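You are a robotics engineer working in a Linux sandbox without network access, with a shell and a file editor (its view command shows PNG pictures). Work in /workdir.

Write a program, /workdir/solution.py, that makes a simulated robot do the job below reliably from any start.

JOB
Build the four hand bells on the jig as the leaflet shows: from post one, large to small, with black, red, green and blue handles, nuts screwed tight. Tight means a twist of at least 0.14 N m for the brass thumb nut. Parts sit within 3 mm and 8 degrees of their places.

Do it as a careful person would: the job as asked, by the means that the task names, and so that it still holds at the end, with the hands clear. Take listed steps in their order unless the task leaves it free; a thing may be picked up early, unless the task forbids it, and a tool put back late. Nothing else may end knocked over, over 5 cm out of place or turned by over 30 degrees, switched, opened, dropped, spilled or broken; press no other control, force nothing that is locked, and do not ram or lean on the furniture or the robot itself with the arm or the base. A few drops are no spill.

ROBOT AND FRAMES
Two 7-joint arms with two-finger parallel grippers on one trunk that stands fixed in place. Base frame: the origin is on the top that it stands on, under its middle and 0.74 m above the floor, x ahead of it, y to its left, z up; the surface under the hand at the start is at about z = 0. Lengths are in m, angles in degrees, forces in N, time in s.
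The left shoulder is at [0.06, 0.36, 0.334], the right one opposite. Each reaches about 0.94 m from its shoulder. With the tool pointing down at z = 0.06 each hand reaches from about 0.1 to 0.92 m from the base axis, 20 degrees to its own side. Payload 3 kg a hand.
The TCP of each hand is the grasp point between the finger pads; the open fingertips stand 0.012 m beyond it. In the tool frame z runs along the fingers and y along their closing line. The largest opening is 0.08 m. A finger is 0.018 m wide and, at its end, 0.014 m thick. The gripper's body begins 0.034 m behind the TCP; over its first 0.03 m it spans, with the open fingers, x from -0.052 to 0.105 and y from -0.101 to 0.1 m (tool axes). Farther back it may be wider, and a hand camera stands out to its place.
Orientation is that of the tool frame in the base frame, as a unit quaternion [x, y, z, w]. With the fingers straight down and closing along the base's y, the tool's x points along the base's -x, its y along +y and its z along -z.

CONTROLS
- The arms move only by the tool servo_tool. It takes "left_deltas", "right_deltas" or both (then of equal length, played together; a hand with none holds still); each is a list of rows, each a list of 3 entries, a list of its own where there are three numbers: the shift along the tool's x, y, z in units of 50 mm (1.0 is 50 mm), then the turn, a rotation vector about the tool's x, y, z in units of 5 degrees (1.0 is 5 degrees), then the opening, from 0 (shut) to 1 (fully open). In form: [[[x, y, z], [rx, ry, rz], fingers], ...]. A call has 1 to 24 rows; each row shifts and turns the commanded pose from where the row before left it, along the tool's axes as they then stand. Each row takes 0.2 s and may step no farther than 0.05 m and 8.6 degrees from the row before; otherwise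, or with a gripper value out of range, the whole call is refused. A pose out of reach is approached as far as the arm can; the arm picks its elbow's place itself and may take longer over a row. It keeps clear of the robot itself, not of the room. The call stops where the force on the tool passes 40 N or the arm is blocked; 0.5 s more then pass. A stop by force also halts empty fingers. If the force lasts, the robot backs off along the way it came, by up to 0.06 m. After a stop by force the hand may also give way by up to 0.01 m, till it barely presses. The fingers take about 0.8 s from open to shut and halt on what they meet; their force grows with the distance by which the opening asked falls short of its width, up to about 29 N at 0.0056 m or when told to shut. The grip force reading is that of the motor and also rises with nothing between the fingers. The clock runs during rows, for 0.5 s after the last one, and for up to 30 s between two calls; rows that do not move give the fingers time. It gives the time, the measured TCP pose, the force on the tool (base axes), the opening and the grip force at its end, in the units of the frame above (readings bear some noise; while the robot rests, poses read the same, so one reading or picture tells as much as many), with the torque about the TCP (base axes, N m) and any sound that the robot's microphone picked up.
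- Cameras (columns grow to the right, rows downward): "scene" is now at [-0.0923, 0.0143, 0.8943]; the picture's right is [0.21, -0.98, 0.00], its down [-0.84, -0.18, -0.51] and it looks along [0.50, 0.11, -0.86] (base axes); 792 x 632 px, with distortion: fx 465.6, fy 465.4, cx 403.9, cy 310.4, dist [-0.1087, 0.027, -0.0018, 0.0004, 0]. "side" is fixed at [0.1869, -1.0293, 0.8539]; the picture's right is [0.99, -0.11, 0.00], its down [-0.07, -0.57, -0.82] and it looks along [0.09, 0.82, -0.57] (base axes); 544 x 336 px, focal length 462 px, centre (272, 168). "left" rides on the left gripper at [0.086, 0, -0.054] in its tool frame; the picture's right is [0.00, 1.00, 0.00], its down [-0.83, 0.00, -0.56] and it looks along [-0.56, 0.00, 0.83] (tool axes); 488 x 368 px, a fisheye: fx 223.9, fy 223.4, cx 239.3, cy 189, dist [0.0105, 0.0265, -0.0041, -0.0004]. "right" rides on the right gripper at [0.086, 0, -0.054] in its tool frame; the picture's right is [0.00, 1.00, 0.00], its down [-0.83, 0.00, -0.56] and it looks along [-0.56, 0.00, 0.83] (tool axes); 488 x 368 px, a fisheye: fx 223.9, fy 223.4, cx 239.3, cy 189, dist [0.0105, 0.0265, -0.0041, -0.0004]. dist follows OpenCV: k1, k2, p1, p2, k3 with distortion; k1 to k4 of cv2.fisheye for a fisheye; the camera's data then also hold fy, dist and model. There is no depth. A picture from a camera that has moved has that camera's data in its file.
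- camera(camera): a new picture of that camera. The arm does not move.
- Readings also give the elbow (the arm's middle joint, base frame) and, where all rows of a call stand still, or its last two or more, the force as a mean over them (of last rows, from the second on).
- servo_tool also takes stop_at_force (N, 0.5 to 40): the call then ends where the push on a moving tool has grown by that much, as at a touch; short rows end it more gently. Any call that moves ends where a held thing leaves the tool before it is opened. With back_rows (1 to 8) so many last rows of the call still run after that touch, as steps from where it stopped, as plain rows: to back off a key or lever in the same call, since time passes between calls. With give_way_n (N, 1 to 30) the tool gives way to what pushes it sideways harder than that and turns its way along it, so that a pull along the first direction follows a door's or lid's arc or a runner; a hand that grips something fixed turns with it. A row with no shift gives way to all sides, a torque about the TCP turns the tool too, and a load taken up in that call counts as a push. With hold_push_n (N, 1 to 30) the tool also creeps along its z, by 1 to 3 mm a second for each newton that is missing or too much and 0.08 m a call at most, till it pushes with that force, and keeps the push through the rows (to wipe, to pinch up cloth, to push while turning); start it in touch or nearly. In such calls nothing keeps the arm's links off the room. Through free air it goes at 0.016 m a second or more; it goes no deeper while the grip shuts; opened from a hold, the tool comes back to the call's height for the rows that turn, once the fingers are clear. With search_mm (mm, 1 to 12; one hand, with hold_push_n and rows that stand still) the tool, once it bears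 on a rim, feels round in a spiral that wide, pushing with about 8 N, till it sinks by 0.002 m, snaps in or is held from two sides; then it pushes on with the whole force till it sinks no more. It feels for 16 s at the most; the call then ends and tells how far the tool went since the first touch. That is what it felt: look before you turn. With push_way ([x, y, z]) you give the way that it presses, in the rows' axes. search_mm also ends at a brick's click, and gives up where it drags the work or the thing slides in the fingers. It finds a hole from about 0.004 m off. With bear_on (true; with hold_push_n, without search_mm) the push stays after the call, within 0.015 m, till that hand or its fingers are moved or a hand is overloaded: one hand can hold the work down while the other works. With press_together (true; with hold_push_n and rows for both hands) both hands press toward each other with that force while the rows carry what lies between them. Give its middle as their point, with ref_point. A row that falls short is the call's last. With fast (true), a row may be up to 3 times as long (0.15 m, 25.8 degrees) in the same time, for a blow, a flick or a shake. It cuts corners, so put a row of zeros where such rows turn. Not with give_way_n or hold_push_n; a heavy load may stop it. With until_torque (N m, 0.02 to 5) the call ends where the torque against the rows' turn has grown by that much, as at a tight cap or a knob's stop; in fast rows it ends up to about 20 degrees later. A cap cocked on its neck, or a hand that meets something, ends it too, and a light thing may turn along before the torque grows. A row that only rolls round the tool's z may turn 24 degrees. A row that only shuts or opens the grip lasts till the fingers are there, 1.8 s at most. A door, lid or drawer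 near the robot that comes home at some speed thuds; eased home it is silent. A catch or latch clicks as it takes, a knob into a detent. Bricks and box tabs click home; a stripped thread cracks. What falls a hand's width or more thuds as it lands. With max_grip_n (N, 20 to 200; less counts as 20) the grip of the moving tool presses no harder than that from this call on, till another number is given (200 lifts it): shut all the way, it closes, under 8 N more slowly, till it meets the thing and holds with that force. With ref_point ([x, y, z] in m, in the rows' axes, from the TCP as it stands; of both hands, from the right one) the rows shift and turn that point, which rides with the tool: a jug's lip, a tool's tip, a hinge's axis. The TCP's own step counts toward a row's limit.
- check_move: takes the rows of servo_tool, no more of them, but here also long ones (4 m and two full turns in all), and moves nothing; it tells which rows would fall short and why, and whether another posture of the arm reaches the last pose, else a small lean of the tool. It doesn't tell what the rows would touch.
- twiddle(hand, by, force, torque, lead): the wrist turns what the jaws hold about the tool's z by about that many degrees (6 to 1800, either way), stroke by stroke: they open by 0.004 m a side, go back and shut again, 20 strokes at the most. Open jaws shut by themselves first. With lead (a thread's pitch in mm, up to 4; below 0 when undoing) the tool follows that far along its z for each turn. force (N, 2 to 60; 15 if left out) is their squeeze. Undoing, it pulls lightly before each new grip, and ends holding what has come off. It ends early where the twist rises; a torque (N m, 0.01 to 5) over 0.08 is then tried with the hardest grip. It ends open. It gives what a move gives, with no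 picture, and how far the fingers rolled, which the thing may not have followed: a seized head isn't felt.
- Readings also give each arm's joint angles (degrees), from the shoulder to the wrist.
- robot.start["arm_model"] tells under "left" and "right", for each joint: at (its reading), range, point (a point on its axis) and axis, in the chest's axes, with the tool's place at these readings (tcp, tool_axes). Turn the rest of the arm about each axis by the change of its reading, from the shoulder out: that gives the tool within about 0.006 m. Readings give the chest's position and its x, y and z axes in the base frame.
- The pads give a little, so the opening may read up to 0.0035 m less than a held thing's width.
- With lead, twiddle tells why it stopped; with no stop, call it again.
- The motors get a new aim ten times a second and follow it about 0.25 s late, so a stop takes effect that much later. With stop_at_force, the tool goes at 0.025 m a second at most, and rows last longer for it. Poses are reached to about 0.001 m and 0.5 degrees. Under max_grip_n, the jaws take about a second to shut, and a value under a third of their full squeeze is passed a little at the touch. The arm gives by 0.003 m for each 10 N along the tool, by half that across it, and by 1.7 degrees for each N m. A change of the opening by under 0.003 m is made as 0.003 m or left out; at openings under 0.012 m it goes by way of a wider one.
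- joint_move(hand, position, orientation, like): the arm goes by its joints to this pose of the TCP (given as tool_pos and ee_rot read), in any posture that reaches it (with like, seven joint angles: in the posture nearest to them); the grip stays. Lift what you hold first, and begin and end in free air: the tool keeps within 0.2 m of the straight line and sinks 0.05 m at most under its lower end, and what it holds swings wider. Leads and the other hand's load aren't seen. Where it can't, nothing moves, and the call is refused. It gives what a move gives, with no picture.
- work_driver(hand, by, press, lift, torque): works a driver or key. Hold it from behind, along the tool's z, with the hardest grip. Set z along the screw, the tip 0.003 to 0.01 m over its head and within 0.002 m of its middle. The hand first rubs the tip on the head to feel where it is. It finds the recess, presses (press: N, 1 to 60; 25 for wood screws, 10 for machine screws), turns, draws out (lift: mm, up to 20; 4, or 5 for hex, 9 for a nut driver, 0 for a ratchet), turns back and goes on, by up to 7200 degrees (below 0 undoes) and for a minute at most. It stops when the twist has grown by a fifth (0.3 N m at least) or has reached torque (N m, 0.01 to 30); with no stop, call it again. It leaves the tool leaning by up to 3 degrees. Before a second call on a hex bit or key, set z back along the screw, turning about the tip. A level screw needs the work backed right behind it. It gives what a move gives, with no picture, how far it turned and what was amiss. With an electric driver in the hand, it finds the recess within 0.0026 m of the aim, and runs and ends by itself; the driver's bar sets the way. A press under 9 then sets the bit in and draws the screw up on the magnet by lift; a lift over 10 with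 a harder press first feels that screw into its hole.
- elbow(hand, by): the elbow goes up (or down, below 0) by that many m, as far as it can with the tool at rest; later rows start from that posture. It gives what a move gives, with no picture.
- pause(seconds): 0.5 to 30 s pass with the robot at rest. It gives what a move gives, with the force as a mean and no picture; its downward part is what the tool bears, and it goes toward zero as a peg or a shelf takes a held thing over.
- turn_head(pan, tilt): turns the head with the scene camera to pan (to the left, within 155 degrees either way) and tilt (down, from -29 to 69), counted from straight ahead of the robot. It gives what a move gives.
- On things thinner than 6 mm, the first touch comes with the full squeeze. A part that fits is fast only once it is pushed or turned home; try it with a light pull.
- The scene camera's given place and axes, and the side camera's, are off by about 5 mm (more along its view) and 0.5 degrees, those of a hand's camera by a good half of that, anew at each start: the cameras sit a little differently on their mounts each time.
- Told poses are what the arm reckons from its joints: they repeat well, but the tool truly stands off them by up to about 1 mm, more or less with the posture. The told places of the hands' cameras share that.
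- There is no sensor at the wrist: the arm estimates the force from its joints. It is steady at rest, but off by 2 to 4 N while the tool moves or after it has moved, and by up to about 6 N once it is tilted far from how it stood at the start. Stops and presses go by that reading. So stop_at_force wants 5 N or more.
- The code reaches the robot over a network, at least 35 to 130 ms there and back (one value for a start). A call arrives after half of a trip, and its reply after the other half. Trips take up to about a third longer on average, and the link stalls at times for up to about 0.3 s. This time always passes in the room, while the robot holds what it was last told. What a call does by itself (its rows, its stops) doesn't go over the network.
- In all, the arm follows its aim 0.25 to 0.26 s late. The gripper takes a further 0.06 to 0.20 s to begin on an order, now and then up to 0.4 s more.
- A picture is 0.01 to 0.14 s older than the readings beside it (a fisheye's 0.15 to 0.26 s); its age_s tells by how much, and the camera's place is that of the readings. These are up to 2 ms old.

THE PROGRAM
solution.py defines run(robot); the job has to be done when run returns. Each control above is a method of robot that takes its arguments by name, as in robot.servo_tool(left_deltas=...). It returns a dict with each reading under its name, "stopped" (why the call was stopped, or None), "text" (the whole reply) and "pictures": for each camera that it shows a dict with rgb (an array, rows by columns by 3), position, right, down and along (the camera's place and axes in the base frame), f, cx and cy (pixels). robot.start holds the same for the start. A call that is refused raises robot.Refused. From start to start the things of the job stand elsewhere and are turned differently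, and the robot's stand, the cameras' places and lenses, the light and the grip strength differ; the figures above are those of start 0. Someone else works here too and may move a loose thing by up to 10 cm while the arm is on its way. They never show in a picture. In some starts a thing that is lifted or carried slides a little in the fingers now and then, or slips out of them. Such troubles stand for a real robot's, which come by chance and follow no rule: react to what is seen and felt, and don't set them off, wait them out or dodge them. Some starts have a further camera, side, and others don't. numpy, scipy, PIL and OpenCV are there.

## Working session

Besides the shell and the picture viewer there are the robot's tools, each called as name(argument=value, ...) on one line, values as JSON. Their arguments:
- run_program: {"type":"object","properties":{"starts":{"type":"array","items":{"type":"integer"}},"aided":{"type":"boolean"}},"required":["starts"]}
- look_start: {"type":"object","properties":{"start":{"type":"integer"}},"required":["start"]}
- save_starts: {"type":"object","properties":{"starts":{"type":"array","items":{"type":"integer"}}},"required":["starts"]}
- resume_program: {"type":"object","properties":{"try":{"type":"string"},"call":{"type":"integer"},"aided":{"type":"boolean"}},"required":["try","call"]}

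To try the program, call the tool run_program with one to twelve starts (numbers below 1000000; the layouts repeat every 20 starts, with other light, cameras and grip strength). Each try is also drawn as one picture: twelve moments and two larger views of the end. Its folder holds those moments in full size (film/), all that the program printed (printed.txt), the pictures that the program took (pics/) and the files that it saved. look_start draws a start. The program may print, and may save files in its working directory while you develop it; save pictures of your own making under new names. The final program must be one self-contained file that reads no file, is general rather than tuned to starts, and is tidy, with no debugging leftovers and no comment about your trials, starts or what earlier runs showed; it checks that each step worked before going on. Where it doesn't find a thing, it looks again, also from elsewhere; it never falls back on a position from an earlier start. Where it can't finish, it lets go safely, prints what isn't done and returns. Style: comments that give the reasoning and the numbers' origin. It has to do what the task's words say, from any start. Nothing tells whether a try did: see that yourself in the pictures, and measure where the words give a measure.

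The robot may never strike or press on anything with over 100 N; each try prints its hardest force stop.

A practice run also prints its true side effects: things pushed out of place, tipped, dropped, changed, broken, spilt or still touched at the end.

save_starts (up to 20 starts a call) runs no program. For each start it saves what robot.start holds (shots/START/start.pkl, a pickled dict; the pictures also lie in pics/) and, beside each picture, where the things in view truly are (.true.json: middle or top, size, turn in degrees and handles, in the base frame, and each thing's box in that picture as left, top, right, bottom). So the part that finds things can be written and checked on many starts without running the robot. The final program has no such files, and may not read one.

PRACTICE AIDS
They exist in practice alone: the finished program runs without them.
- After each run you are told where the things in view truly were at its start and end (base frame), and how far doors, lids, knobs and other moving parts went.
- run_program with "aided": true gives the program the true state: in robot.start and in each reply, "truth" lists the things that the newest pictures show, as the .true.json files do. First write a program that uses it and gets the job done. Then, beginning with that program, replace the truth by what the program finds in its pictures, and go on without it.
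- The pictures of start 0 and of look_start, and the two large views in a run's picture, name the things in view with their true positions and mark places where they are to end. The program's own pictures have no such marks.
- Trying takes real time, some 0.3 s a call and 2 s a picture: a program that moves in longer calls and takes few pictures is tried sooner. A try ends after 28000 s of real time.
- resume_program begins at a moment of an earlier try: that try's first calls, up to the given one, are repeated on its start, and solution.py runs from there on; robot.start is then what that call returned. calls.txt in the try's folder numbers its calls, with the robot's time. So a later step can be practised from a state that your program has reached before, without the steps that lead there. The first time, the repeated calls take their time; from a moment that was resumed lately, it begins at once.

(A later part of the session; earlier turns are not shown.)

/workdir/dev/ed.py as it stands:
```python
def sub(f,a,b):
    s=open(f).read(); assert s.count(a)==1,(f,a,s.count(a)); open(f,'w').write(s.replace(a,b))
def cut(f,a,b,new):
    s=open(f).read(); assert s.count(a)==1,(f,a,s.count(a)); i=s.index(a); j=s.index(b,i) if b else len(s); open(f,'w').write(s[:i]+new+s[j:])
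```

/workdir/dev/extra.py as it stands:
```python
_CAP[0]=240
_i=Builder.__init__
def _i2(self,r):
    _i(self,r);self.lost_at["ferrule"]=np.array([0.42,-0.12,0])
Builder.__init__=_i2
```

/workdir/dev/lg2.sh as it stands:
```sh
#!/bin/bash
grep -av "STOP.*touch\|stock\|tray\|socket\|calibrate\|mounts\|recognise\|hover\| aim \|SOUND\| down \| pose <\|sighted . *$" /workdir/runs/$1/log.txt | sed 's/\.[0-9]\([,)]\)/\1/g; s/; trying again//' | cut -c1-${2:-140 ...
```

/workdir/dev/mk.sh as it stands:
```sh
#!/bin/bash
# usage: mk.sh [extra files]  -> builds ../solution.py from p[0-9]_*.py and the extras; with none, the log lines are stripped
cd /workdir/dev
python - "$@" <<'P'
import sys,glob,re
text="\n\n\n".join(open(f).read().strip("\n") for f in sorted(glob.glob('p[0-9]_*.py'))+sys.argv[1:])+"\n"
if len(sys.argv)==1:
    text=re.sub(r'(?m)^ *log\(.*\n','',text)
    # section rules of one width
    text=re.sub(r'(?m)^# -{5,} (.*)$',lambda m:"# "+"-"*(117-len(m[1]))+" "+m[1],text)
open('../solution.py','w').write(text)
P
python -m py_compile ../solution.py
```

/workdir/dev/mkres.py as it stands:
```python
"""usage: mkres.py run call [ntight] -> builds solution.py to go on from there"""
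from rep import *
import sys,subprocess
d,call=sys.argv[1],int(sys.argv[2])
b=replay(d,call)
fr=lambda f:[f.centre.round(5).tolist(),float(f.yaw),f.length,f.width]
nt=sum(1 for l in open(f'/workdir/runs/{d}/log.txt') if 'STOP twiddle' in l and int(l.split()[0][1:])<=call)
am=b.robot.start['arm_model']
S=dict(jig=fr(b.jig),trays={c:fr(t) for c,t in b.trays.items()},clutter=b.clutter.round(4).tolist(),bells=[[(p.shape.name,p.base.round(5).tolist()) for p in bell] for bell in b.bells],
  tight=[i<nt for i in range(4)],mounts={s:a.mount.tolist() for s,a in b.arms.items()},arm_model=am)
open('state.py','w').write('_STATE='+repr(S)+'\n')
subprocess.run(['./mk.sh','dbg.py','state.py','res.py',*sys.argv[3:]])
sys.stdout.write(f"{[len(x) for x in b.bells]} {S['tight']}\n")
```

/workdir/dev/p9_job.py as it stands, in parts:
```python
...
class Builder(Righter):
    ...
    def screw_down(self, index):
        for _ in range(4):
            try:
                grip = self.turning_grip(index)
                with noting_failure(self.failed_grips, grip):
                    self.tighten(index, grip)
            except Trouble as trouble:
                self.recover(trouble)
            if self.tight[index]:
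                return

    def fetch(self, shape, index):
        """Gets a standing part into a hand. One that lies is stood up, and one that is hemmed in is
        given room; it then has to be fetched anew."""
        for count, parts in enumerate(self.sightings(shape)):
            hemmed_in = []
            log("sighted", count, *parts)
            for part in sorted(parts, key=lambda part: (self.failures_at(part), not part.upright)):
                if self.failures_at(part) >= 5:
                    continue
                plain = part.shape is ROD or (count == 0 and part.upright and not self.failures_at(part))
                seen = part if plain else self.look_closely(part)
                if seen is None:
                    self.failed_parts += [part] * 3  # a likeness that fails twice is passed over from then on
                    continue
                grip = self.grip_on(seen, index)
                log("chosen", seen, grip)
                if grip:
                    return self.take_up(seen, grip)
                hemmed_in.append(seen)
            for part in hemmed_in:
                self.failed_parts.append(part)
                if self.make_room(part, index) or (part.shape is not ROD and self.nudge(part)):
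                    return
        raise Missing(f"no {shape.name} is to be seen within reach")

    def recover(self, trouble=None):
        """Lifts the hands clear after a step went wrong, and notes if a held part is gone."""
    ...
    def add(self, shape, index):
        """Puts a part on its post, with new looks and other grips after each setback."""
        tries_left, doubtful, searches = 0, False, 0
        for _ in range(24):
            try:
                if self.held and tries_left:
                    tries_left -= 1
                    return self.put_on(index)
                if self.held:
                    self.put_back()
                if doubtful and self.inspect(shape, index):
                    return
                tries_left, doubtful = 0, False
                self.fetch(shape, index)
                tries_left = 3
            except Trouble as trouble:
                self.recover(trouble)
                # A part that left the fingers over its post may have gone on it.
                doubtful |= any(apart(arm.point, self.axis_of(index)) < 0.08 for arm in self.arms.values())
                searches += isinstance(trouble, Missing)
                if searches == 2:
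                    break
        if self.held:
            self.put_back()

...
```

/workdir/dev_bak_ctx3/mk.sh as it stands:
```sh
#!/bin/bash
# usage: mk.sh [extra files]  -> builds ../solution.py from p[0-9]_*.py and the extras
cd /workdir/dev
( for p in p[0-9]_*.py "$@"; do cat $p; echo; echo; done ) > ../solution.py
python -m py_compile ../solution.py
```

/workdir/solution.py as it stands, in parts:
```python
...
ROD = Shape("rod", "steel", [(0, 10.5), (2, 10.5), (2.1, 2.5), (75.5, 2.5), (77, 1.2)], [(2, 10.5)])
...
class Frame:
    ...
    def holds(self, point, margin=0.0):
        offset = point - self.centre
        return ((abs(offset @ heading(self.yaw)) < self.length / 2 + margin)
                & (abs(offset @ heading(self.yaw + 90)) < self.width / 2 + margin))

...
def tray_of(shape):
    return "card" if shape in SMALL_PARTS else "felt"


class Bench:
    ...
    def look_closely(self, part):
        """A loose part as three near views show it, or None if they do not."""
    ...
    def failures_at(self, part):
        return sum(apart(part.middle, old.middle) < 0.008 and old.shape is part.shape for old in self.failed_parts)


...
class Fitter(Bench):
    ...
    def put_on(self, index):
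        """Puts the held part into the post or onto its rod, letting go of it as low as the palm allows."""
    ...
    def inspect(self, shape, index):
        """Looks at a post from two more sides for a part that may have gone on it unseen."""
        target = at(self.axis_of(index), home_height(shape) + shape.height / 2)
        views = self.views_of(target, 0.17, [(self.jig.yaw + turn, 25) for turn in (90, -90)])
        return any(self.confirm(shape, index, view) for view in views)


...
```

View /workdir/dev/a.png

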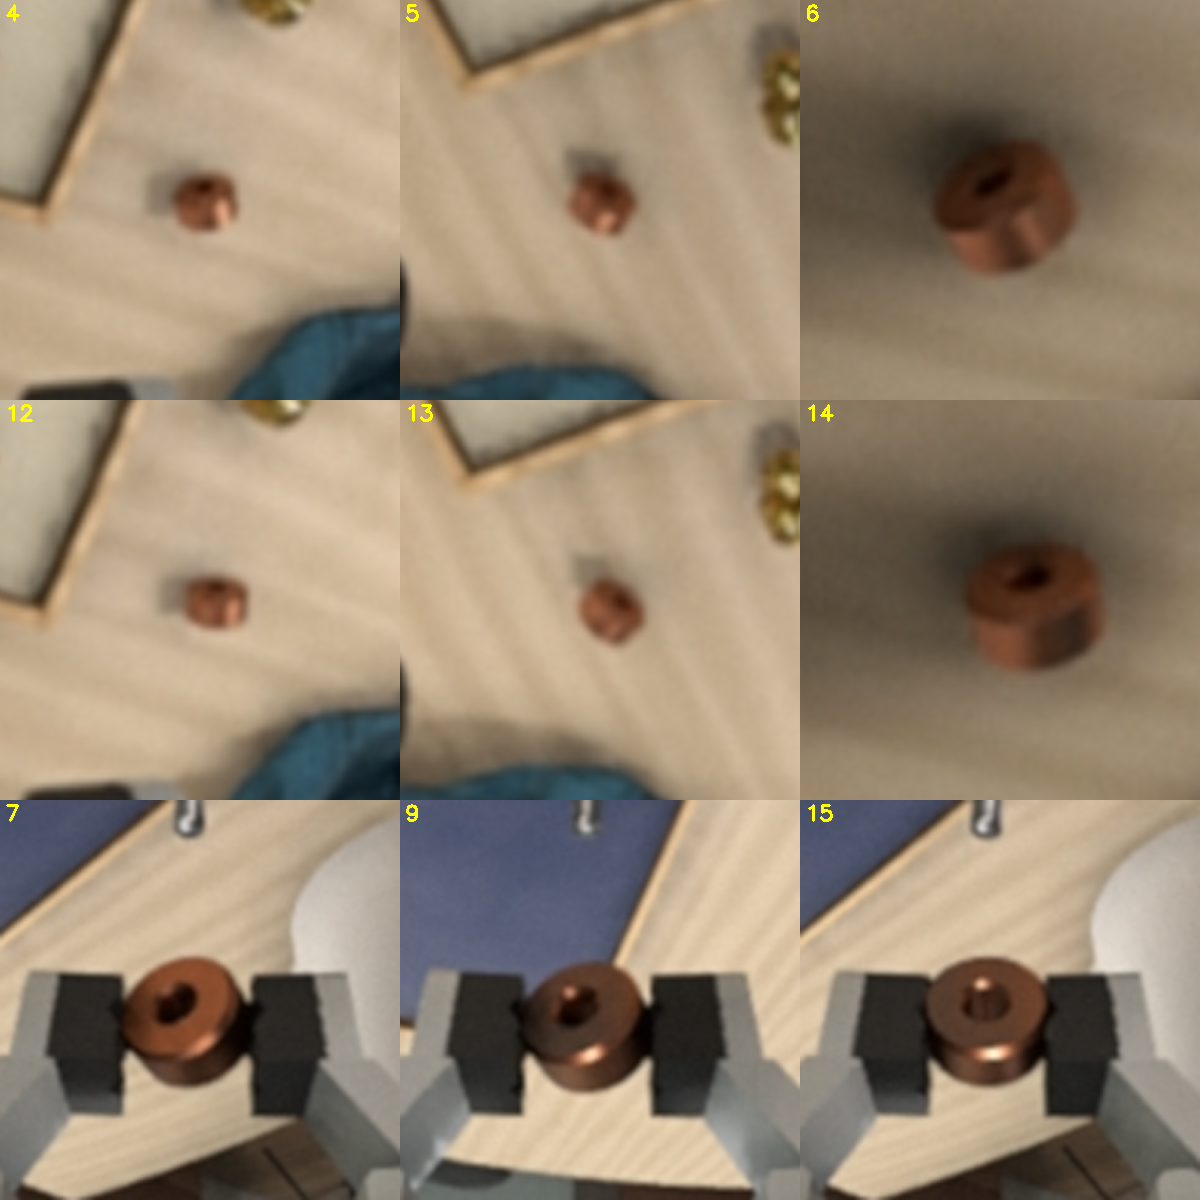

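```bash
cd /workdir/dev; grep -ah "recognise ferrule" /workdir/runs/03[4578]_*/log.txt /workdir/runs/02[49]_*/log.txt | grep -av ",75.0) ferrule" | awk '{print $6}' | sort -n | tr '\n' ' '; echo; grep -ah "recognise ferrule" /workdir/runs/03[4578]_*/log.txt | grep -av ",75.0) ferrule" | awk '$6<0.5' ; grep -ah "closely" /workdir/runs/03[4578]_*/log.txt | cut -c1-140 | grep -a "ferrule\|nut" | head -60
```

```text
0.4623 0.4676 0.4711 0.4745 0.4763 0.4769 0.5065 0.5073 0.5392 0.5500 0.5526 0.5593 0.5598 0.5611 0.5634 0.5636 0.5686 0.5688 0.5730 0.5759 0.5823 0.5839 0.5842 0.5866 0.5871 0.5874 0.5940 0.5961 0.5983 0.5992 0.6012 0.6038 0.6111 0.6132 0.6156 0.6210 0.6231 0.6238 0.6270 0.6270 0.6292 0.6323 0.6407 0.6424 0.6428 0.6437 0.6445 0.6460 0.6471 0.6525 0.6557 0.6589 0.6635 0.6637 0.6684 0.6704 0.6732 0.6749 0.6852 0.6905 0.6931 0.6945 0.6988 0.7008 0.7023 0.7062 0.7075 0.7082 0.7092 0.7168 0.7191 0.7213 0.7259 0.7276 0.7277 0.7343 0.7392 0.7424 0.7476 0.7608 0.7655 0.7671 0.7678 0.7885 0.7928 0.7941 0.8447 0.8774 
c445 p72 recognise ferrule@(319.2,-171.4,6.0) ferrule@(320.3,-170.9,6.0) 0.4745 0.8652
c380 p59 recognise ferrule@(358.6,-115.8,6.0) ferrule@(358.6,-115.2,6.0) 0.4623 0.8801
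c380 p59 recognise ferrule@(365.4,18.5,0.0) ferrule@(365.6,18.8,0.0) 0.4676 0.9097
c338 p54 recognise ferrule@(359.6,-81.3,0.0) ferrule@(359.5,-81.2,0.0) 0.4763 0.9203
c427 p67 recognise ferrule@(361.9,-153.9,6.0) ferrule@(362.1,-154.0,6.0) 0.4769 0.9436
c478 p73 closely 2 ferrule@(419.8,6.5,0.0) ferrule@(418.8,6.0,0.0) 0.6198
c708 p107 closely 3 nut@(393.6,-60.5,16.4)ax88/90 nut@(393.6,-60.5,16.4)ax88/90 0.6181
c752 p112 closely 3 nut@(263.2,-152.3,16.4)ax-10/90 nut@(263.3,-151.4,16.4)ax-12/90 0.5439
c841 p123 closely 3 nut@(279.7,-115.8,16.4)ax100/90 nut@(280.1,-115.7,16.4)ax102/90 0.6080
c924 p134 closely 3 nut@(394.5,-156.9,16.4)ax16/90 nut@(394.0,-156.5,16.4)ax16/90 0.5738
c746 p108 closely 3 nut@(303.4,-96.1,16.3)ax68/90 nut@(303.0,-96.4,16.4)ax66/90 0.5414
c835 p119 closely 3 nut@(311.2,-176.1,16.3)ax-84/90 nut@(310.6,-177.0,16.3)ax-86/90 0.5133
c623 p96 closely 3 nut@(251.4,-91.0,10.4)ax173/90 nut@(251.4,-91.0,10.4)ax173/90 0.5365
c665 p101 closely 3 nut@(264.5,-178.5,16.4)ax-2/90 nut@(264.5,-178.4,16.4)ax-3/90 0.5470
c767 p112 closely 3 nut@(317.5,-66.6,10.3)ax50/90 nut@(316.5,-66.1,10.3)ax50/90 0.5153
c862 p123 closely 3 nut@(370.8,-256.6,16.3)ax68/90 nut@(370.4,-255.4,16.4)ax66/90 0.5745
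c897 p128 closely 3 nut@(318.0,-67.1,10.3)ax50/90 nut@(317.5,-66.1,10.3)ax50/90 0.5433
c981 p138 closely 2 nut@(237.4,-332.2,16.4)ax78/90 nut@(237.0,-331.6,16.4)ax76/90 0.5020
c1024 p143 closely 3 nut@(259.8,-308.8,16.4)ax80/90 nut@(259.9,-308.2,16.4)ax78/90 0.5445
c715 p111 closely 3 nut@(229.4,-257.0,10.4)ax14/90 nut@(230.4,-258.7,10.3)ax22/90 0.4459
c765 p116 closely 3 nut@(243.7,-158.0,16.4)ax134/90 nut@(244.2,-157.5,16.4)ax134/90 0.5610
c815 p121 closely 3 nut@(254.8,-173.6,16.4)ax-52/90 nut@(255.2,-172.9,16.4)ax-54/90 0.5481
c897 p131 closely 2 nut@(334.6,-97.2,16.4)ax-64/90 nut@(334.6,-97.2,16.4)ax-64/90 0.6086
c717 p104 closely 3 nut@(306.6,-140.1,16.4)ax-18/90 nut@(306.3,-139.2,16.4)ax-20/90 0.5699
c804 p115 closely 3 nut@(251.6,-214.0,16.3)ax-88/90 nut@(250.6,-212.0,16.3)ax-88/90 0.5026
c890 p126 closely 3 nut@(292.2,-31.9,16.4)ax84/90 nut@(292.6,-32.5,16.4)ax86/90 0.5213
c926 p131 closely 3 nut@(331.9,-86.5,16.4)ax40/90 nut@(332.1,-85.7,16.4)ax38/90 0.5756
c677 p105 closely 3 nut@(347.7,-121.6,16.4)ax117/90 nut@(347.7,-121.6,16.4)ax117/90 0.5754
c756 p116 closely 3 nut@(406.9,-193.9,16.4)ax-58/90 nut@(407.7,-193.9,16.4)ax-62/90 0.5314
c792 p121 closely 3 nut@(328.4,-147.3,16.4)ax36/90 nut@(329.1,-147.7,16.4)ax38/90 0.5306
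c871 p132 closely 3 nut@(334.4,-24.8,16.4)ax174/90 nut@(334.4,-24.3,16.4)ax174/90 0.4951
c906 p137 closely 3 nut@(331.0,-88.1,16.3)ax50/90 nut@(331.5,-88.1,16.3)ax50/90 0.5358
c656 p102 closely 3 nut@(289.4,-49.0,16.4)ax118/90 nut@(289.4,-48.5,16.4)ax118/90 0.6073
c684 p107 closely 3 nut@(380.9,-212.5,16.3)ax92/90 nut@(380.5,-212.0,16.4)ax90/90 0.5838
c720 p112 closely 3 nut@(345.2,-126.7,16.4)ax30/90 nut@(345.7,-125.7,16.4)ax30/90 0.5563
c808 p123 closely 3 nut@(358.4,-268.8,10.4)ax174/90 nut@(357.4,-268.3,10.4)ax174/90 0.5209
c843 p128 closely 3 nut@(288.9,-48.5,16.4)ax118/90 nut@(289.4,-48.5,16.4)ax118/90 0.6073
c880 p133 closely 3 nut@(358.4,-268.7,10.4)ax172/90 nut@(356.9,-268.3,10.4)ax174/90 0.5053
c964 p144 closely 3 nut@(288.9,-49.0,16.4)ax118/90 nut@(289.4,-48.5,16.4)ax118/90 0.6033
c992 p149 closely 3 nut@(288.9,-49.0,16.4)ax118/90 nut@(289.4,-48.5,16.4)ax118/90 0.6078
c1019 p154 closely 3 nut@(288.9,-49.0,16.4)ax118/90 nut@(289.7,-48.3,16.4)ax120/90 0.6133
c1054 p159 closely 3 nut@(333.3,-86.1,16.3)ax68/90 nut@(332.9,-85.4,16.4)ax66/90 0.5622
c760 p120 closely 3 nut@(273.6,-183.7,16.4)ax-144/90 nut@(273.4,-181.8,16.4)ax-142/90 0.5352
c846 p131 closely 3 nut@(270.6,-85.0,16.4)ax166/90 nut@(270.8,-83.7,16.4)ax170/90 0.5745
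c930 p141 closely 2 nut@(202.7,-157.4,10.4)ax84/90 nut@(204.5,-156.5,10.4)ax90/90 0.4836
c972 p146 closely 3 nut@(325.6,-113.1,16.4)ax-72/90 nut@(325.6,-112.1,16.4)ax-72/90 0.5666
c478 p72 closely 1 ferrule@(205.3,-278.7,0.0) ferrule@(204.3,-278.2,0.0) 0.6225
c713 p106 closely 3 nut@(381.3,-143.3,16.4)ax80/90 nut@(380.4,-144.2,16.4)ax78/90 0.5681
c748 p111 closely 3 nut@(296.6,-133.6,16.4)ax-56/90 nut@(296.6,-133.6,16.4)ax-56/90 0.5890
c825 p122 closely 3 nut@(362.6,-32.5,10.4)ax18/90 nut@(361.9,-32.6,10.4)ax14/90 0.5829
c900 p131 closely 2 nut@(257.5,-324.9,16.4)ax-180/90 nut@(257.0,-323.5,16.4)ax-178/90 0.4950
c943 p136 closely 3 nut@(274.5,-294.4,16.4)ax178/90 nut@(273.9,-294.8,16.4)ax174/90 0.5040
c993 p141 closely 3 nut@(321.2,-211.7,16.4)ax-60/90 nut@(320.6,-211.5,16.4)ax-62/90 0.5279
c462 p74 closely 3 ferrule@(323.7,-36.8,6.0) ferrule@(323.2,-36.8,6.0) 0.6595
c723 p114 closely 3 nut@(285.1,-201.5,16.4)ax-74/90 nut@(284.2,-201.6,16.4)ax-72/90 0.5561
c808 p125 closely 3 nut@(320.4,-103.6,16.3)ax-108/90 nut@(320.4,-103.1,16.3)ax-108/90 0.5634
c1236 p201 closely 3 nut@(277.5,-156.5,16.4)ax90/90 nut@(276.1,-156.0,16.4)ax86/90 0.5669
c1285 p206 closely 3 nut@(276.5,-194.3,16.4)ax-44/90 nut@(276.0,-193.8,16.4)ax-44/90 0.6000
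c1394 p217 closely 3 nut@(330.3,-244.0,16.3)ax26/90 nut@(329.8,-243.5,16.3)ax26/90 0.5143
c724 p116 closely 3 nut@(193.0,-221.2,11.2)ax-9/68 nut@(193.0,-220.9,7.3)ax-11/64 0.5299
c472 p74 closely 3 ferrule@(421.1,-149.5,6.0) ferrule@(420.6,-150.0,6.0) 0.6028
c700 p108 closely 3 nut@(260.0,-146.4,16.4)ax164/90 nut@(260.0,-146.4,16.4)ax164/90 0.5234
c761 p116 closely 3 nut@(358.5,-112.2,16.4)ax116/90 nut@(358.1,-111.9,16.4)ax114/90 0.6245
c837 p127 closely 3 nut@(312.0,-120.3,16.4)ax-44/90 nut@(311.9,-121.0,16.3)ax-40/90 0.5986
c888 p135 closely 3 nut@(263.2,-19.6,16.4)ax168/90 nut@(264.4,-19.8,16.4)ax174/90 0.5946
```

```bash
cd /workdir/dev; grep -ah "recognise ferrule" /workdir/runs/03[4578]_*/log.txt /workdir/runs/02[49]_*/log.txt | grep -a ",75.0) ferrule" | awk '{print $6"/"substr($7,1,4)}' | sort -n | head -24 | tr '\n' ' '; echo; for s in nut "[a-z]* handle" "[a-z]* cup"; do echo "== $s"; grep -ah "recognise $s" /workdir/runs/03[4578]_*/log.txt /workdir/runs/02[49]_*/log.txt | awk '{print $(NF-1)"/"substr($NF,1,4)}' | sort -n | head -12 | tr '\n' ' '; echo; done; cat ed.py
```

```text
0.4218/0.95 0.4346/0.97 0.4593/0.99 0.4658/0.78 0.4846/0.97 0.4849/0.99 0.5021/0.99 0.5023/0.99 0.5051/0.99 0.5090/0.90 0.5160/0.99 0.5167/1.00 0.5258/0.82 0.5300/0.67 0.5300/0.80 0.5398/1.00 0.5412/1.00 0.5443/0.82 0.5445/0.96 0.5478/0.57 0.5491/0.54 0.5500/0.99 0.5519/0.63 0.5678/0.44 
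== nut
0.3837/0.94 0.4047/0.97 0.4077/0.96 0.4159/0.94 0.4161/0.97 0.4170/0.97 0.4390/0.94 0.4410/0.94 0.4418/0.91 0.4441/0.94 0.4442/0.96 0.4445/0.91 
== [a-z]* handle
0.3017/0.00 0.3129/0.00 0.3183/0.00 0.3286/0.00 0.3337/0.00 0.3339/0.00 0.3439/0.00 0.3522/0.00 0.3631/0.00 0.4777/0.95 0.5237/0.88 0.5287/0.96 
== [a-z]* cup
0.1303/0.00 0.1643/0.02 0.3776/0.85 0.4006/0.75 0.4028/0.81 0.4115/0.61 0.4155/0.81 0.4171/0.71 0.4218/0.74 0.4229/0.67 0.4290/0.85 0.4312/0.76 
def sub(f,a,b):
    s=open(f).read(); assert s.count(a)==1,(f,a,s.count(a)); open(f,'w').write(s.replace(a,b))
def cut(f,a,b,new):
    s=open(f).read(); assert s.count(a)==1,(f,a,s.count(a)); i=s.index(a); j=s.index(b,i) if b else len(s); open(f,'w').write(s[:i]+new+s[j:])
```

```bash
cd /workdir/dev; mkdir -p old/v10; cp p[0-9]_*.py old/v10/; python - <<'E'
from ed import *
sub('p9_job.py','''                plain = part.shape is ROD or (count == 0 and part.upright and not self.failures_at(part))
                seen = part if plain else self.look_closely(part)
''','''                # Beyond its tray a part is seen at a slant, at which a lying ferrule looks like a standing one.
                plain = count == 0 and part.upright and self.trays[tray_of(shape)].holds(part.base)
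                seen = part if part.shape is ROD or (plain and not self.failures_at(part)) else self.look_closely(part)
''')
cut('p9_job.py','''        tries_left, doubtful, searches = 0, False, 0
''','''            except Trouble as trouble:
                self.recover(trouble)
                # A part that left''','''        tries_left, doubtful, searches = 0, False, 0
        for _ in range(24):
            try:
                if self.held:
                    tries_left -= 1
                    if tries_left >= 0:
                        return self.put_on(index)
                    # It may not sit in the fingers as was thought, so it goes where it can be seen well.
                    (self.set_down if tries_left == -1 and shape is not ROD else self.put_back)()
                if doubtful and self.inspect(shape, index):
                    return
                tries_left, doubtful = 0, False
                self.fetch(shape, index)
                tries_left = 3
''')
E
sed -n '/def add/,/def build/p' p9_job.py; ./mk.sh; awk 'length>120' ../solution.py; python mkres.py 038_start38 468 extra.py
```

```text
    def add(self, shape, index):
        """Puts a part on its post, with new looks and other grips after each setback."""
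        tries_left, doubtful, searches = 0, False, 0
        for _ in range(24):
            try:
                if self.held:
                    tries_left -= 1
                    if tries_left >= 0:
                        return self.put_on(index)
                    # It may not sit in the fingers as was thought, so it goes where it can be seen well.
                    (self.set_down if tries_left == -1 and shape is not ROD else self.put_back)()
                if doubtful and self.inspect(shape, index):
                    return
                tries_left, doubtful = 0, False
                self.fetch(shape, index)
                tries_left = 3
            except Trouble as trouble:
                self.recover(trouble)
                # A part that left the fingers over its post may have gone on it.
                doubtful |= any(apart(arm.point, self.axis_of(index)) < 0.08 for arm in self.arms.values())
                searches += isinstance(trouble, Missing)
                if searches == 2:
                    break
        if self.held:
            self.put_back()

    def build(self):
[3, 3, 3, 2] [False, False, False, False]
```

resume_program(try="038_start38", call=468, aided=true)

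```text
start 38: the program ran to its end; ended at 1164 s after 241 calls; force stops 0; side effects: none; picture: runs/041_start38/film.png
truly, at the start (base frame, m): hand bell jig middle [0.26, 0.201, 0.035], turned 85.0 degrees; clapper rod middle [0.43, 0.57, 0.078], turned -90.0 degrees; bell cup middle [0.35, 0.447, 0.031], turned 90.0 degrees; copper ferrule middle [0.351, -0.034, 0.011], turned -141.0 degrees; black bell handle middle [0.307, -0.117, 0.032], turned 85.0 degrees; clapper rod middle [0.43, 0.52, 0.078], turned -90.0 degrees; bell cup middle [0.26, 0.543, 0.029], turned 90.0 degrees; copper ferrule middle [0.345, -0.081, 0.011], turned 19.0 degrees; red bell handle middle [0.257, -0.249, 0.026], turned -84.0 degrees; clapper rod middle [0.43, 0.47, 0.078], turned -90.0 degrees; bell cup middle [0.332, 0.576, 0.027], turned 90.0 degrees; copper ferrule middle [0.363, -0.154, 0.011], turned -177.0 degrees; green bell handle middle [0.377, -0.186, 0.032], turned 174.0 degrees; clapper rod middle [0.43, 0.42, 0.078], turned -90.0 degrees; bell cup middle [0.247, 0.442, 0.025], turned -27.0 degrees; copper ferrule middle [0.399, -0.225, 0.011], turned 175.0 degrees
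truly, at the end (base frame, m): hand bell jig middle [0.26, 0.201, 0.035], turned 85.0 degrees; clapper rod middle [0.27, 0.318, 0.102], turned -94.0 degrees; bell cup middle [0.25, 0.084, 0.051], turned 45.0 degrees; copper ferrule middle [0.251, 0.085, 0.08], turned 146.0 degrees; black bell handle middle [0.249, 0.084, 0.111], turned -98.0 degrees; clapper rod middle [0.263, 0.24, 0.102], turned -5.0 degrees; bell cup middle [0.256, 0.163, 0.053], turned 16.0 degrees; copper ferrule middle [0.257, 0.163, 0.08], turned -15.0 degrees; red bell handle middle [0.258, 0.162, 0.111], turned -146.0 degrees; clapper rod middle [0.257, 0.163, 0.102], turned -5.0 degrees; bell cup middle [0.263, 0.239, 0.055], turned -60.0 degrees; copper ferrule middle [0.262, 0.239, 0.08], turned 133.0 degrees; green bell handle middle [0.262, 0.24, 0.111], turned -152.0 degrees; clapper rod middle [0.25, 0.084, 0.102], turned -5.0 degrees; bell cup middle [0.27, 0.318, 0.057], turned -28.0 degrees; copper ferrule middle [0.269, 0.317, 0.08], turned -121.0 degrees
CALL CAP
```

```bash
cd /workdir/dev; ./lg2.sh 041_start38 | head -40; ./mk.sh dbg.py
```

```text
c7 p2 sighted 0 ferrule@(493,-61,8)ax-10/90
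c11 p3 closely 1 ferrule@(493,-61,8)ax-10/90 ferrule@(493,-61,8)ax0/90 0.5937
c11 p3 chosen ferrule@(493,-61,8)ax0/90 <r (493,-61,15) y0 p-12 o8 m39>
c18 p3 gap ferrule@(493,-61,8)ax0/90 0.0175 <r (493,-61,15) y0 p-12 o8 m39>
c19 p3 set_down <r (410,39,15) y40 p-10 o12 m136> ferrule@(409,39,9)ax40/92
c33 p5 sighted 0 ferrule@(411,39,0)
c45 p8 closely 3 ferrule@(411,39,0) ferrule@(409,39,8)ax40/90 0.6230
c45 p8 chosen ferrule@(409,39,8)ax40/90 <r (416,45,16) y40 p25 o12 m209>
c53 p8 gap ferrule@(409,39,8)ax40/90 0.0175 <r (416,45,16) y40 p25 o12 m209>
c54 p8 set_down <r (340,-59,23) y240 p-30 o12 m328> ferrule@(340,-60,11)ax-120/35
c67 p10 sighted 0 ferrule@(340,-59,6)
c67 p10 chosen ferrule@(340,-59,6) <r (340,-59,19) y90 p0 o12 m113>
c75 p11 gap ferrule@(340,-58,6) 0.0186 <r (340,-58,19) y90 p0 o12 m113>
c84 p12 peck 0 0 0 (-0,0,-9) 0.0186
c99 p15 sighted 0 black handle@(306,-118,6)
c99 p15 chosen black handle@(306,-118,6) <r (306,-118,46) y210 p0 o12 m111>
c108 p16 gap black handle@(306,-116,6) 0.0213 <r (306,-116,46) y210 p0 o12 m111>
c116 p17 peck 0 0 0 (0,0,-8) 0.0213
c129 p20 sighted 0 red handle@(255,-249,0)
c150 p23 closely 3 red handle@(255,-249,0) red handle@(257,-249,0) 0.5645
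c150 p23 chosen red handle@(257,-249,0) <l (257,-249,40) y0 p15 o12 m111>
c158 p24 gap red handle@(257,-249,0) 0.0208 <l (257,-249,40) y0 p15 o12 m111>
c167 p25 peck 0 0 0 (0,0,-9) 0.0208
c188 p28 sighted 0 green handle@(376,-187,6)
c188 p28 chosen green handle@(376,-187,6) <r (376,-187,46) y0 p0 o12 m117>
c196 p29 gap green handle@(376,-185,6) 0.0208 <r (376,-185,46) y0 p0 o12 m117>
c206 p30 peck 0 0 0 (0,-0,-0) 0.0208
c210 p30 peck 1.4000 0 0 (0,0,-9) 0.0205
c224 p33 sighted 0 blue handle@(190,-70,9)ax-20/24
c241 p34 cpu 98.1275
```

run_program(starts=[40,47,56,50], aided=true)

```text
start 40: the program ran to its end; ended at 4085 s after 1903 calls; force stops 1, the hardest at 59 N; side effects: none; picture: runs/042_start40/film.png
truly, at the start (base frame, m): hand bell jig middle [0.295, 0.19, 0.035], turned -90.0 degrees; clapper rod middle [0.43, 0.57, 0.078], turned -90.0 degrees; bell cup middle [0.35, 0.447, 0.031], turned 90.0 degrees; copper ferrule middle [0.301, -0.051, 0.011], turned -50.0 degrees; black bell handle middle [0.232, -0.25, 0.026], turned 118.0 degrees; clapper rod middle [0.43, 0.52, 0.078], turned -90.0 degrees; bell cup middle [0.28, 0.526, 0.029], turned 17.0 degrees; copper ferrule middle [0.355, -0.078, 0.011], turned -146.0 degrees; red bell handle middle [0.41, -0.063, 0.032], turned -92.0 degrees; clapper rod middle [0.43, 0.47, 0.078], turned -90.0 degrees; bell cup middle [0.35, 0.543, 0.027], turned 90.0 degrees; copper ferrule middle [0.305, -0.131, 0.011], turned -7.0 degrees; green bell handle middle [0.369, -0.211, 0.032], turned 7.0 degrees; clapper rod middle [0.43, 0.42, 0.078], turned -90.0 degrees; bell cup middle [0.235, 0.421, 0.025], turned 58.0 degrees; copper ferrule middle [0.204, -0.189, 0.005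], turned -171.0 degrees
truly, at the end (base frame, m): hand bell jig middle [0.295, 0.19, 0.035], turned -90.0 degrees; clapper rod middle [0.295, 0.073, 0.102], turned -90.0 degrees; bell cup middle [0.382, 0.301, 0.023], turned -106.0 degrees; copper ferrule middle [0.301, -0.051, 0.011], turned -50.0 degrees; black bell handle middle [0.232, -0.249, 0.026], turned 120.0 degrees; clapper rod middle [0.295, 0.151, 0.102], turned 175.0 degrees; bell cup middle [0.295, 0.229, 0.052], turned -86.0 degrees; copper ferrule middle [0.295, 0.23, 0.08], turned 95.0 degrees; red bell handle middle [0.295, 0.23, 0.111], turned 12.0 degrees; clapper rod middle [0.295, 0.229, 0.102], turned -5.0 degrees; bell cup middle [0.295, 0.151, 0.054], turned 9.0 degrees; copper ferrule middle [0.295, 0.074, 0.08], turned -98.0 degrees; green bell handle middle [0.295, 0.151, 0.111], turned -109.0 degrees; clapper rod middle [0.295, 0.307, 0.102], turned 0.0 degrees; bell cup middle [0.295, 0.073, 0.057], turned -118.0 degrees; copper ferrule middle [0.295, 0.151, 0.08], turned -86.0 degrees
Setback: the fingers closed to 0.0 mm on the largest cup
Setback: the fingertips did not come down by the largest cup as planned
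Setback: the fingertips did not come down by the largest cup as planned
Setback: the fingertips did not come down by the largest cup as planned
Setback: the fingertips did not come down by the largest cup as planned
Setback: the fingertips did not come down by the largest cup as planned
Setback: the fingertips did not come down by the largest cup as planned
Setback: the fingertips did not come down by the largest cup as planned
Setback: no largest cup is to be seen within reach
Setback: no largest cup is to be seen within reach
Setback: the right arm was stopped: stopped (right hand): the force on the tool passed its limit at 59 N (the readings are from after the stop); the commanded pose is now the measured one
Setback: the fingers closed to 16.1 mm on the smallest cup
Setback: the hand met something on its way down to the nut
Setback: the hand met something on its way down to the nut
Setback: the hand met something on its way down to the nut
Setback: the hand met something on its way down to the nut
Setback: the hand met something on its way down to the nut
CALL CAP

start 47: the program ran to its end; ended at 2563 s after 1144 calls; force stops 0; side effects: none; picture: runs/042_start47/film.png
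truly, at the start (base frame, m): hand bell jig middle [0.295, 0.19, 0.035], turned -90.0 degrees; clapper rod middle [0.43, 0.57, 0.078], turned -90.0 degrees; bell cup middle [0.35, 0.447, 0.031], turned 90.0 degrees; copper ferrule middle [0.247, -0.029, 0.011], turned 2.0 degrees; black bell handle middle [0.278, -0.211, 0.032], turned 172.0 degrees; clapper rod middle [0.43, 0.52, 0.078], turned -90.0 degrees; bell cup middle [0.26, 0.543, 0.029], turned 90.0 degrees; copper ferrule middle [0.325, -0.096, 0.011], turned 90.0 degrees; red bell handle middle [0.263, -0.167, 0.032], turned -162.0 degrees; clapper rod middle [0.43, 0.47, 0.078], turned -90.0 degrees; bell cup middle [0.37, 0.52, 0.027], turned -168.0 degrees; copper ferrule middle [0.365, -0.165, 0.011], turned -80.0 degrees; green bell handle middle [0.46, -0.262, 0.01], turned -149.0 degrees; clapper rod middle [0.43, 0.42, 0.078], turned -90.0 degrees; bell cup middle [0.282, 0.451, 0.025], turned -97.0 degrees; copper ferrule middle [0.204, -0.074, 0.005], turned 83.0 degrees
truly, at the end (base frame, m): hand bell jig middle [0.295, 0.19, 0.035], turned -90.0 degrees; clapper rod middle [0.295, 0.073, 0.102], turned -94.0 degrees; bell cup middle [0.295, 0.307, 0.05], turned -177.0 degrees; copper ferrule middle [0.296, 0.073, 0.08], turned 95.0 degrees; black bell handle middle [0.294, 0.308, 0.111], turned 179.0 degrees; clapper rod middle [0.295, 0.151, 0.102], turned -95.0 degrees; bell cup middle [0.295, 0.229, 0.052], turned 54.0 degrees; copper ferrule middle [0.295, 0.228, 0.08], turned -52.0 degrees; red bell handle middle [0.294, 0.23, 0.111], turned 31.0 degrees; clapper rod middle [0.295, 0.229, 0.102], turned -5.0 degrees; bell cup middle [0.295, 0.152, 0.054], turned -86.0 degrees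; copper ferrule middle [0.295, 0.307, 0.08], turned 174.0 degrees; green bell handle middle [0.296, 0.15, 0.111], turned -54.0 degrees; clapper rod middle [0.295, 0.307, 0.102], turned -5.0 degrees; bell cup middle [0.295, 0.073, 0.056], turned 76.0 degrees; copper ferrule middle [0.294, 0.151, 0.08], turned -56.0 degrees
All four bells are built and their nuts are tight.

start 56: the program ran to its end; ended at 2367 s after 1074 calls; force stops 0; side effects: none; picture: runs/042_start56/film.png
truly, at the start (base frame, m): hand bell jig middle [0.214, 0.103, 0.035], turned 130.0 degrees; clapper rod middle [0.43, 0.47, 0.078], turned -90.0 degrees; bell cup middle [0.35, 0.32, 0.031], turned -109.0 degrees; copper ferrule middle [0.301, -0.14, 0.011], turned 127.0 degrees; black bell handle middle [0.421, -0.181, 0.032], turned -24.0 degrees; clapper rod middle [0.43, 0.42, 0.078], turned -90.0 degrees; bell cup middle [0.238, 0.463, 0.029], turned -95.0 degrees; copper ferrule middle [0.333, -0.185, 0.011], turned -70.0 degrees; red bell handle middle [0.402, -0.093, 0.026], turned 120.0 degrees; clapper rod middle [0.43, 0.37, 0.078], turned -90.0 degrees; bell cup middle [0.375, 0.41, 0.027], turned 19.0 degrees; copper ferrule middle [0.287, -0.27, 0.011], turned 151.0 degrees; green bell handle middle [0.284, -0.35, 0.026], turned -131.0 degrees; clapper rod middle [0.43, 0.32, 0.078], turned -90.0 degrees; bell cup middle [0.241, 0.327, 0.025], turned 135.0 degrees; copper ferrule middle [0.342, -0.288, 0.011], turned 123.0 degrees
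truly, at the end (base frame, m): hand bell jig middle [0.214, 0.103, 0.035], turned 130.0 degrees; clapper rod middle [0.139, 0.193, 0.102], turned -51.0 degrees; bell cup middle [0.288, 0.013, 0.05], turned 165.0 degrees; copper ferrule middle [0.189, 0.132, 0.08], turned 78.0 degrees; black bell handle middle [0.289, 0.013, 0.111], turned 96.0 degrees; clapper rod middle [0.189, 0.133, 0.102], turned -55.0 degrees; bell cup middle [0.239, 0.073, 0.052], turned -57.0 degrees; copper ferrule middle [0.289, 0.014, 0.08], turned -142.0 degrees; red bell handle middle [0.239, 0.073, 0.111], turned -106.0 degrees; clapper rod middle [0.239, 0.073, 0.102], turned -55.0 degrees; bell cup middle [0.19, 0.133, 0.054], turned -29.0 degrees; copper ferrule middle [0.238, 0.074, 0.08], turned 69.0 degrees; green bell handle middle [0.189, 0.134, 0.111], turned -85.0 degrees; clapper rod middle [0.288, 0.013, 0.102], turned 35.0 degrees; bell cup middle [0.139, 0.193, 0.057], turned 147.0 degrees; copper ferrule middle [0.139, 0.194, 0.08], turned 70.0 degrees
Setback: the right arm was stopped: stopped in row 3 (right hand): the held thing left the tool; the commanded pose is now the measured one
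Setback: the hand finds no room over post 4
Setback: the hand finds no room over post 4
Setback: the hand finds no room over post 4
Setback: no hand can turn the nut on post 4
Setback: no hand can turn the nut on post 4
Setback: no hand can turn the nut on post 4
Setback: no hand can turn the nut on post 4
Not done: the nut of bell 4 is not tight

start 50: the program ran to its end; ended at 2584 s after 1076 calls; force stops 0; side effects: none; picture: runs/042_start50/film.png
truly, at the start (base frame, m): hand bell jig middle [0.225, 0.089, 0.035], turned -64.0 degrees; clapper rod middle [0.43, 0.47, 0.078], turned -90.0 degrees; bell cup middle [0.343, 0.373, 0.031], turned -163.0 degrees; copper ferrule middle [0.312, -0.127, 0.011], turned 39.0 degrees; black bell handle middle [0.235, -0.202, 0.032], turned -95.0 degrees; clapper rod middle [0.43, 0.42, 0.078], turned -90.0 degrees; bell cup middle [0.253, 0.415, 0.029], turned -14.0 degrees; copper ferrule middle [0.325, -0.196, 0.011], turned 90.0 degrees; red bell handle middle [0.395, -0.144, 0.032], turned 90.0 degrees; clapper rod middle [0.43, 0.37, 0.078], turned -90.0 degrees; bell cup middle [0.348, 0.463, 0.027], turned -114.0 degrees; copper ferrule middle [0.337, -0.281, 0.011], turned -14.0 degrees; green bell handle middle [0.382, -0.294, 0.032], turned 164.0 degrees; clapper rod middle [0.43, 0.32, 0.078], turned -90.0 degrees; bell cup middle [0.26, 0.347, 0.025], turned 90.0 degrees; copper ferrule middle [0.295, -0.289, 0.011], turned 160.0 degrees
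truly, at the end (base frame, m): hand bell jig middle [0.225, 0.089, 0.035], turned -64.0 degrees; clapper rod middle [0.277, -0.016, 0.102], turned -69.0 degrees; bell cup middle [0.173, 0.193, 0.051], turned -171.0 degrees; copper ferrule middle [0.173, 0.195, 0.08], turned -41.0 degrees; black bell handle middle [0.173, 0.194, 0.111], turned -57.0 degrees; clapper rod middle [0.242, 0.054, 0.102], turned 21.0 degrees; bell cup middle [0.208, 0.124, 0.052], turned -48.0 degrees; copper ferrule middle [0.241, 0.054, 0.08], turned 67.0 degrees; red bell handle middle [0.208, 0.124, 0.111], turned -90.0 degrees; clapper rod middle [0.208, 0.124, 0.102], turned -69.0 degrees; bell cup middle [0.243, 0.053, 0.054], turned 164.0 degrees; copper ferrule middle [0.277, -0.016, 0.08], turned 167.0 degrees; green bell handle middle [0.243, 0.055, 0.111], turned 66.0 degrees; clapper rod middle [0.173, 0.194, 0.102], turned -69.0 degrees; bell cup middle [0.277, -0.015, 0.056], turned 10.0 degrees; copper ferrule middle [0.209, 0.124, 0.08], turned 129.0 degrees
Setback: the right arm was stopped: stopped in row 5 (right hand): the held thing left the tool; the commanded pose is now the measured one
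All four bells are built and their nuts are tight.
```

```bash
cd /workdir/dev; ./lg2.sh 042_start40 150 | awk '{c=substr($1,2)+0; if (c>140 && c<560) print}' | head -90; echo; ./lg2.sh 042_start40 170 | grep -a "HARD\|force on"
```

```text
c146 p25 peck 0 0 0 (-0,0,-13) 0.0047
c159 p28 sighted 0 rod@(429,569,46)
c159 p28 chosen rod@(429,569,46) <l (429,569,105) y0 p0 o12 m117>
c167 p29 gap rod@(428,569,46) 0.0047 <l (428,569,105) y0 p0 o12 m117>
c176 p30 peck 0 0 0 (-0,-0,-12) 0.0047
c189 p33 sighted 0 largest cup@(349,446,6)
c189 p33 chosen largest cup@(349,446,6) <l (349,446,41) y90 p30 o12 m87>
c197 p34 gap largest cup@(349,446,6) 0.0000 <l (349,446,41) y90 p30 o12 m87>
c198 p34 PRINT Setback: the fingers closed to 0.0 mm on the largest cup
c249 p46 sighted 6 largest cup@(346,272,28)ax4/103
c261 p49 closely 3 largest cup@(346,272,28)ax4/103 largest cup@(347,272,28)ax6/103 0.5282
c261 p49 chosen largest cup@(347,272,28)ax6/103 None
c261 p49 nudge largest cup@(347,272,28)ax6/103 (-40,0,0) True <l (352,272,71) y0 p30 o0 m28>
c266 p49 nudged (-41,0,-5) [0, -0, -0.5]
c275 p51 sighted 1 largest cup@(307,272,28)ax6/103
c297 p54 closely 3 largest cup@(307,272,28)ax6/103 largest cup@(343,275,28)ax-2/103 0.5499
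c297 p54 chosen largest cup@(343,275,28)ax-2/103 None
c297 p54 nudge largest cup@(343,275,28)ax-2/103 (-19,5,0) True <r (343,280,70) y195 p-15 o0 m57>
c326 p58 sighted 1 largest cup@(343,275,28)ax-2/103
c338 p61 closely 3 largest cup@(343,275,28)ax-2/103 largest cup@(343,275,28)ax-2/103 0.5216
c338 p61 chosen largest cup@(343,275,28)ax-2/103 None
c338 p61 nudge largest cup@(343,275,28)ax-2/103 (-19,5,0) True <r (356,276,69) y180 p0 o0 m-2>
c352 p61 nudged (-18,4,1) [1, -1, 5.4]
c369 p63 sighted 1 largest cup@(324,280,28)ax-2/103
c391 p66 closely 3 largest cup@(324,280,28)ax-2/103 largest cup@(344,277,28)ax-0/103 0.5346
c391 p66 chosen largest cup@(344,277,28)ax-0/103 None
c391 p66 nudge largest cup@(344,277,28)ax-0/103 (-19,5,0) True <r (344,281,70) y195 p-15 o0 m-6>
c397 p66 nudged (-18,5,-0) [0, -1, 3.2]
c414 p68 sighted 1 largest cup@(325,282,28)ax-0/103
c436 p71 closely 3 largest cup@(325,282,28)ax-0/103 largest cup@(344,278,28)ax-1/103 0.5517
c436 p71 chosen largest cup@(344,278,28)ax-1/103 None
c436 p71 nudge largest cup@(344,278,28)ax-1/103 (10,38,0) True <r (349,279,71) y330 p30 o0 m20>
c442 p71 nudged (8,39,-7) [0, -0, 0.3]
c458 p73 sighted 0 largest cup@(350,298,28)ax-14/103
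c479 p76 closely 3 largest cup@(350,298,28)ax-14/103 largest cup@(349,294,28)ax-10/103 0.5548
c479 p76 chosen largest cup@(349,294,28)ax-10/103 None
c479 p76 nudge largest cup@(349,294,28)ax-10/103 (20,34,0) True <r (355,294,68) y195 p0 o0 m85>
c508 p80 sighted 0 largest cup@(350,299,28)ax-16/103
c529 p83 closely 3 largest cup@(350,299,28)ax-16/103 largest cup@(349,294,28)ax-12/103 0.5542
c529 p83 chosen largest cup@(349,294,28)ax-12/103 None
c529 p83 nudge largest cup@(349,294,28)ax-12/103 (20,34,0) True <r (356,295,68) y165 p0 o0 m77>
c535 p83 nudged (19,34,-1) [-2, -0, 3.4]
c552 p85 sighted 0 largest cup@(361,312,28)ax-22/103

c1131 p186 STOP joint_move stopped (right hand): the force on the tool passed its limit at 59 N (
c1131 p186 PRINT Setback: the right arm was stopped: stopped (right hand): the force on the tool passed its limit at 59 N (the readings are from after the stop); the comm
```

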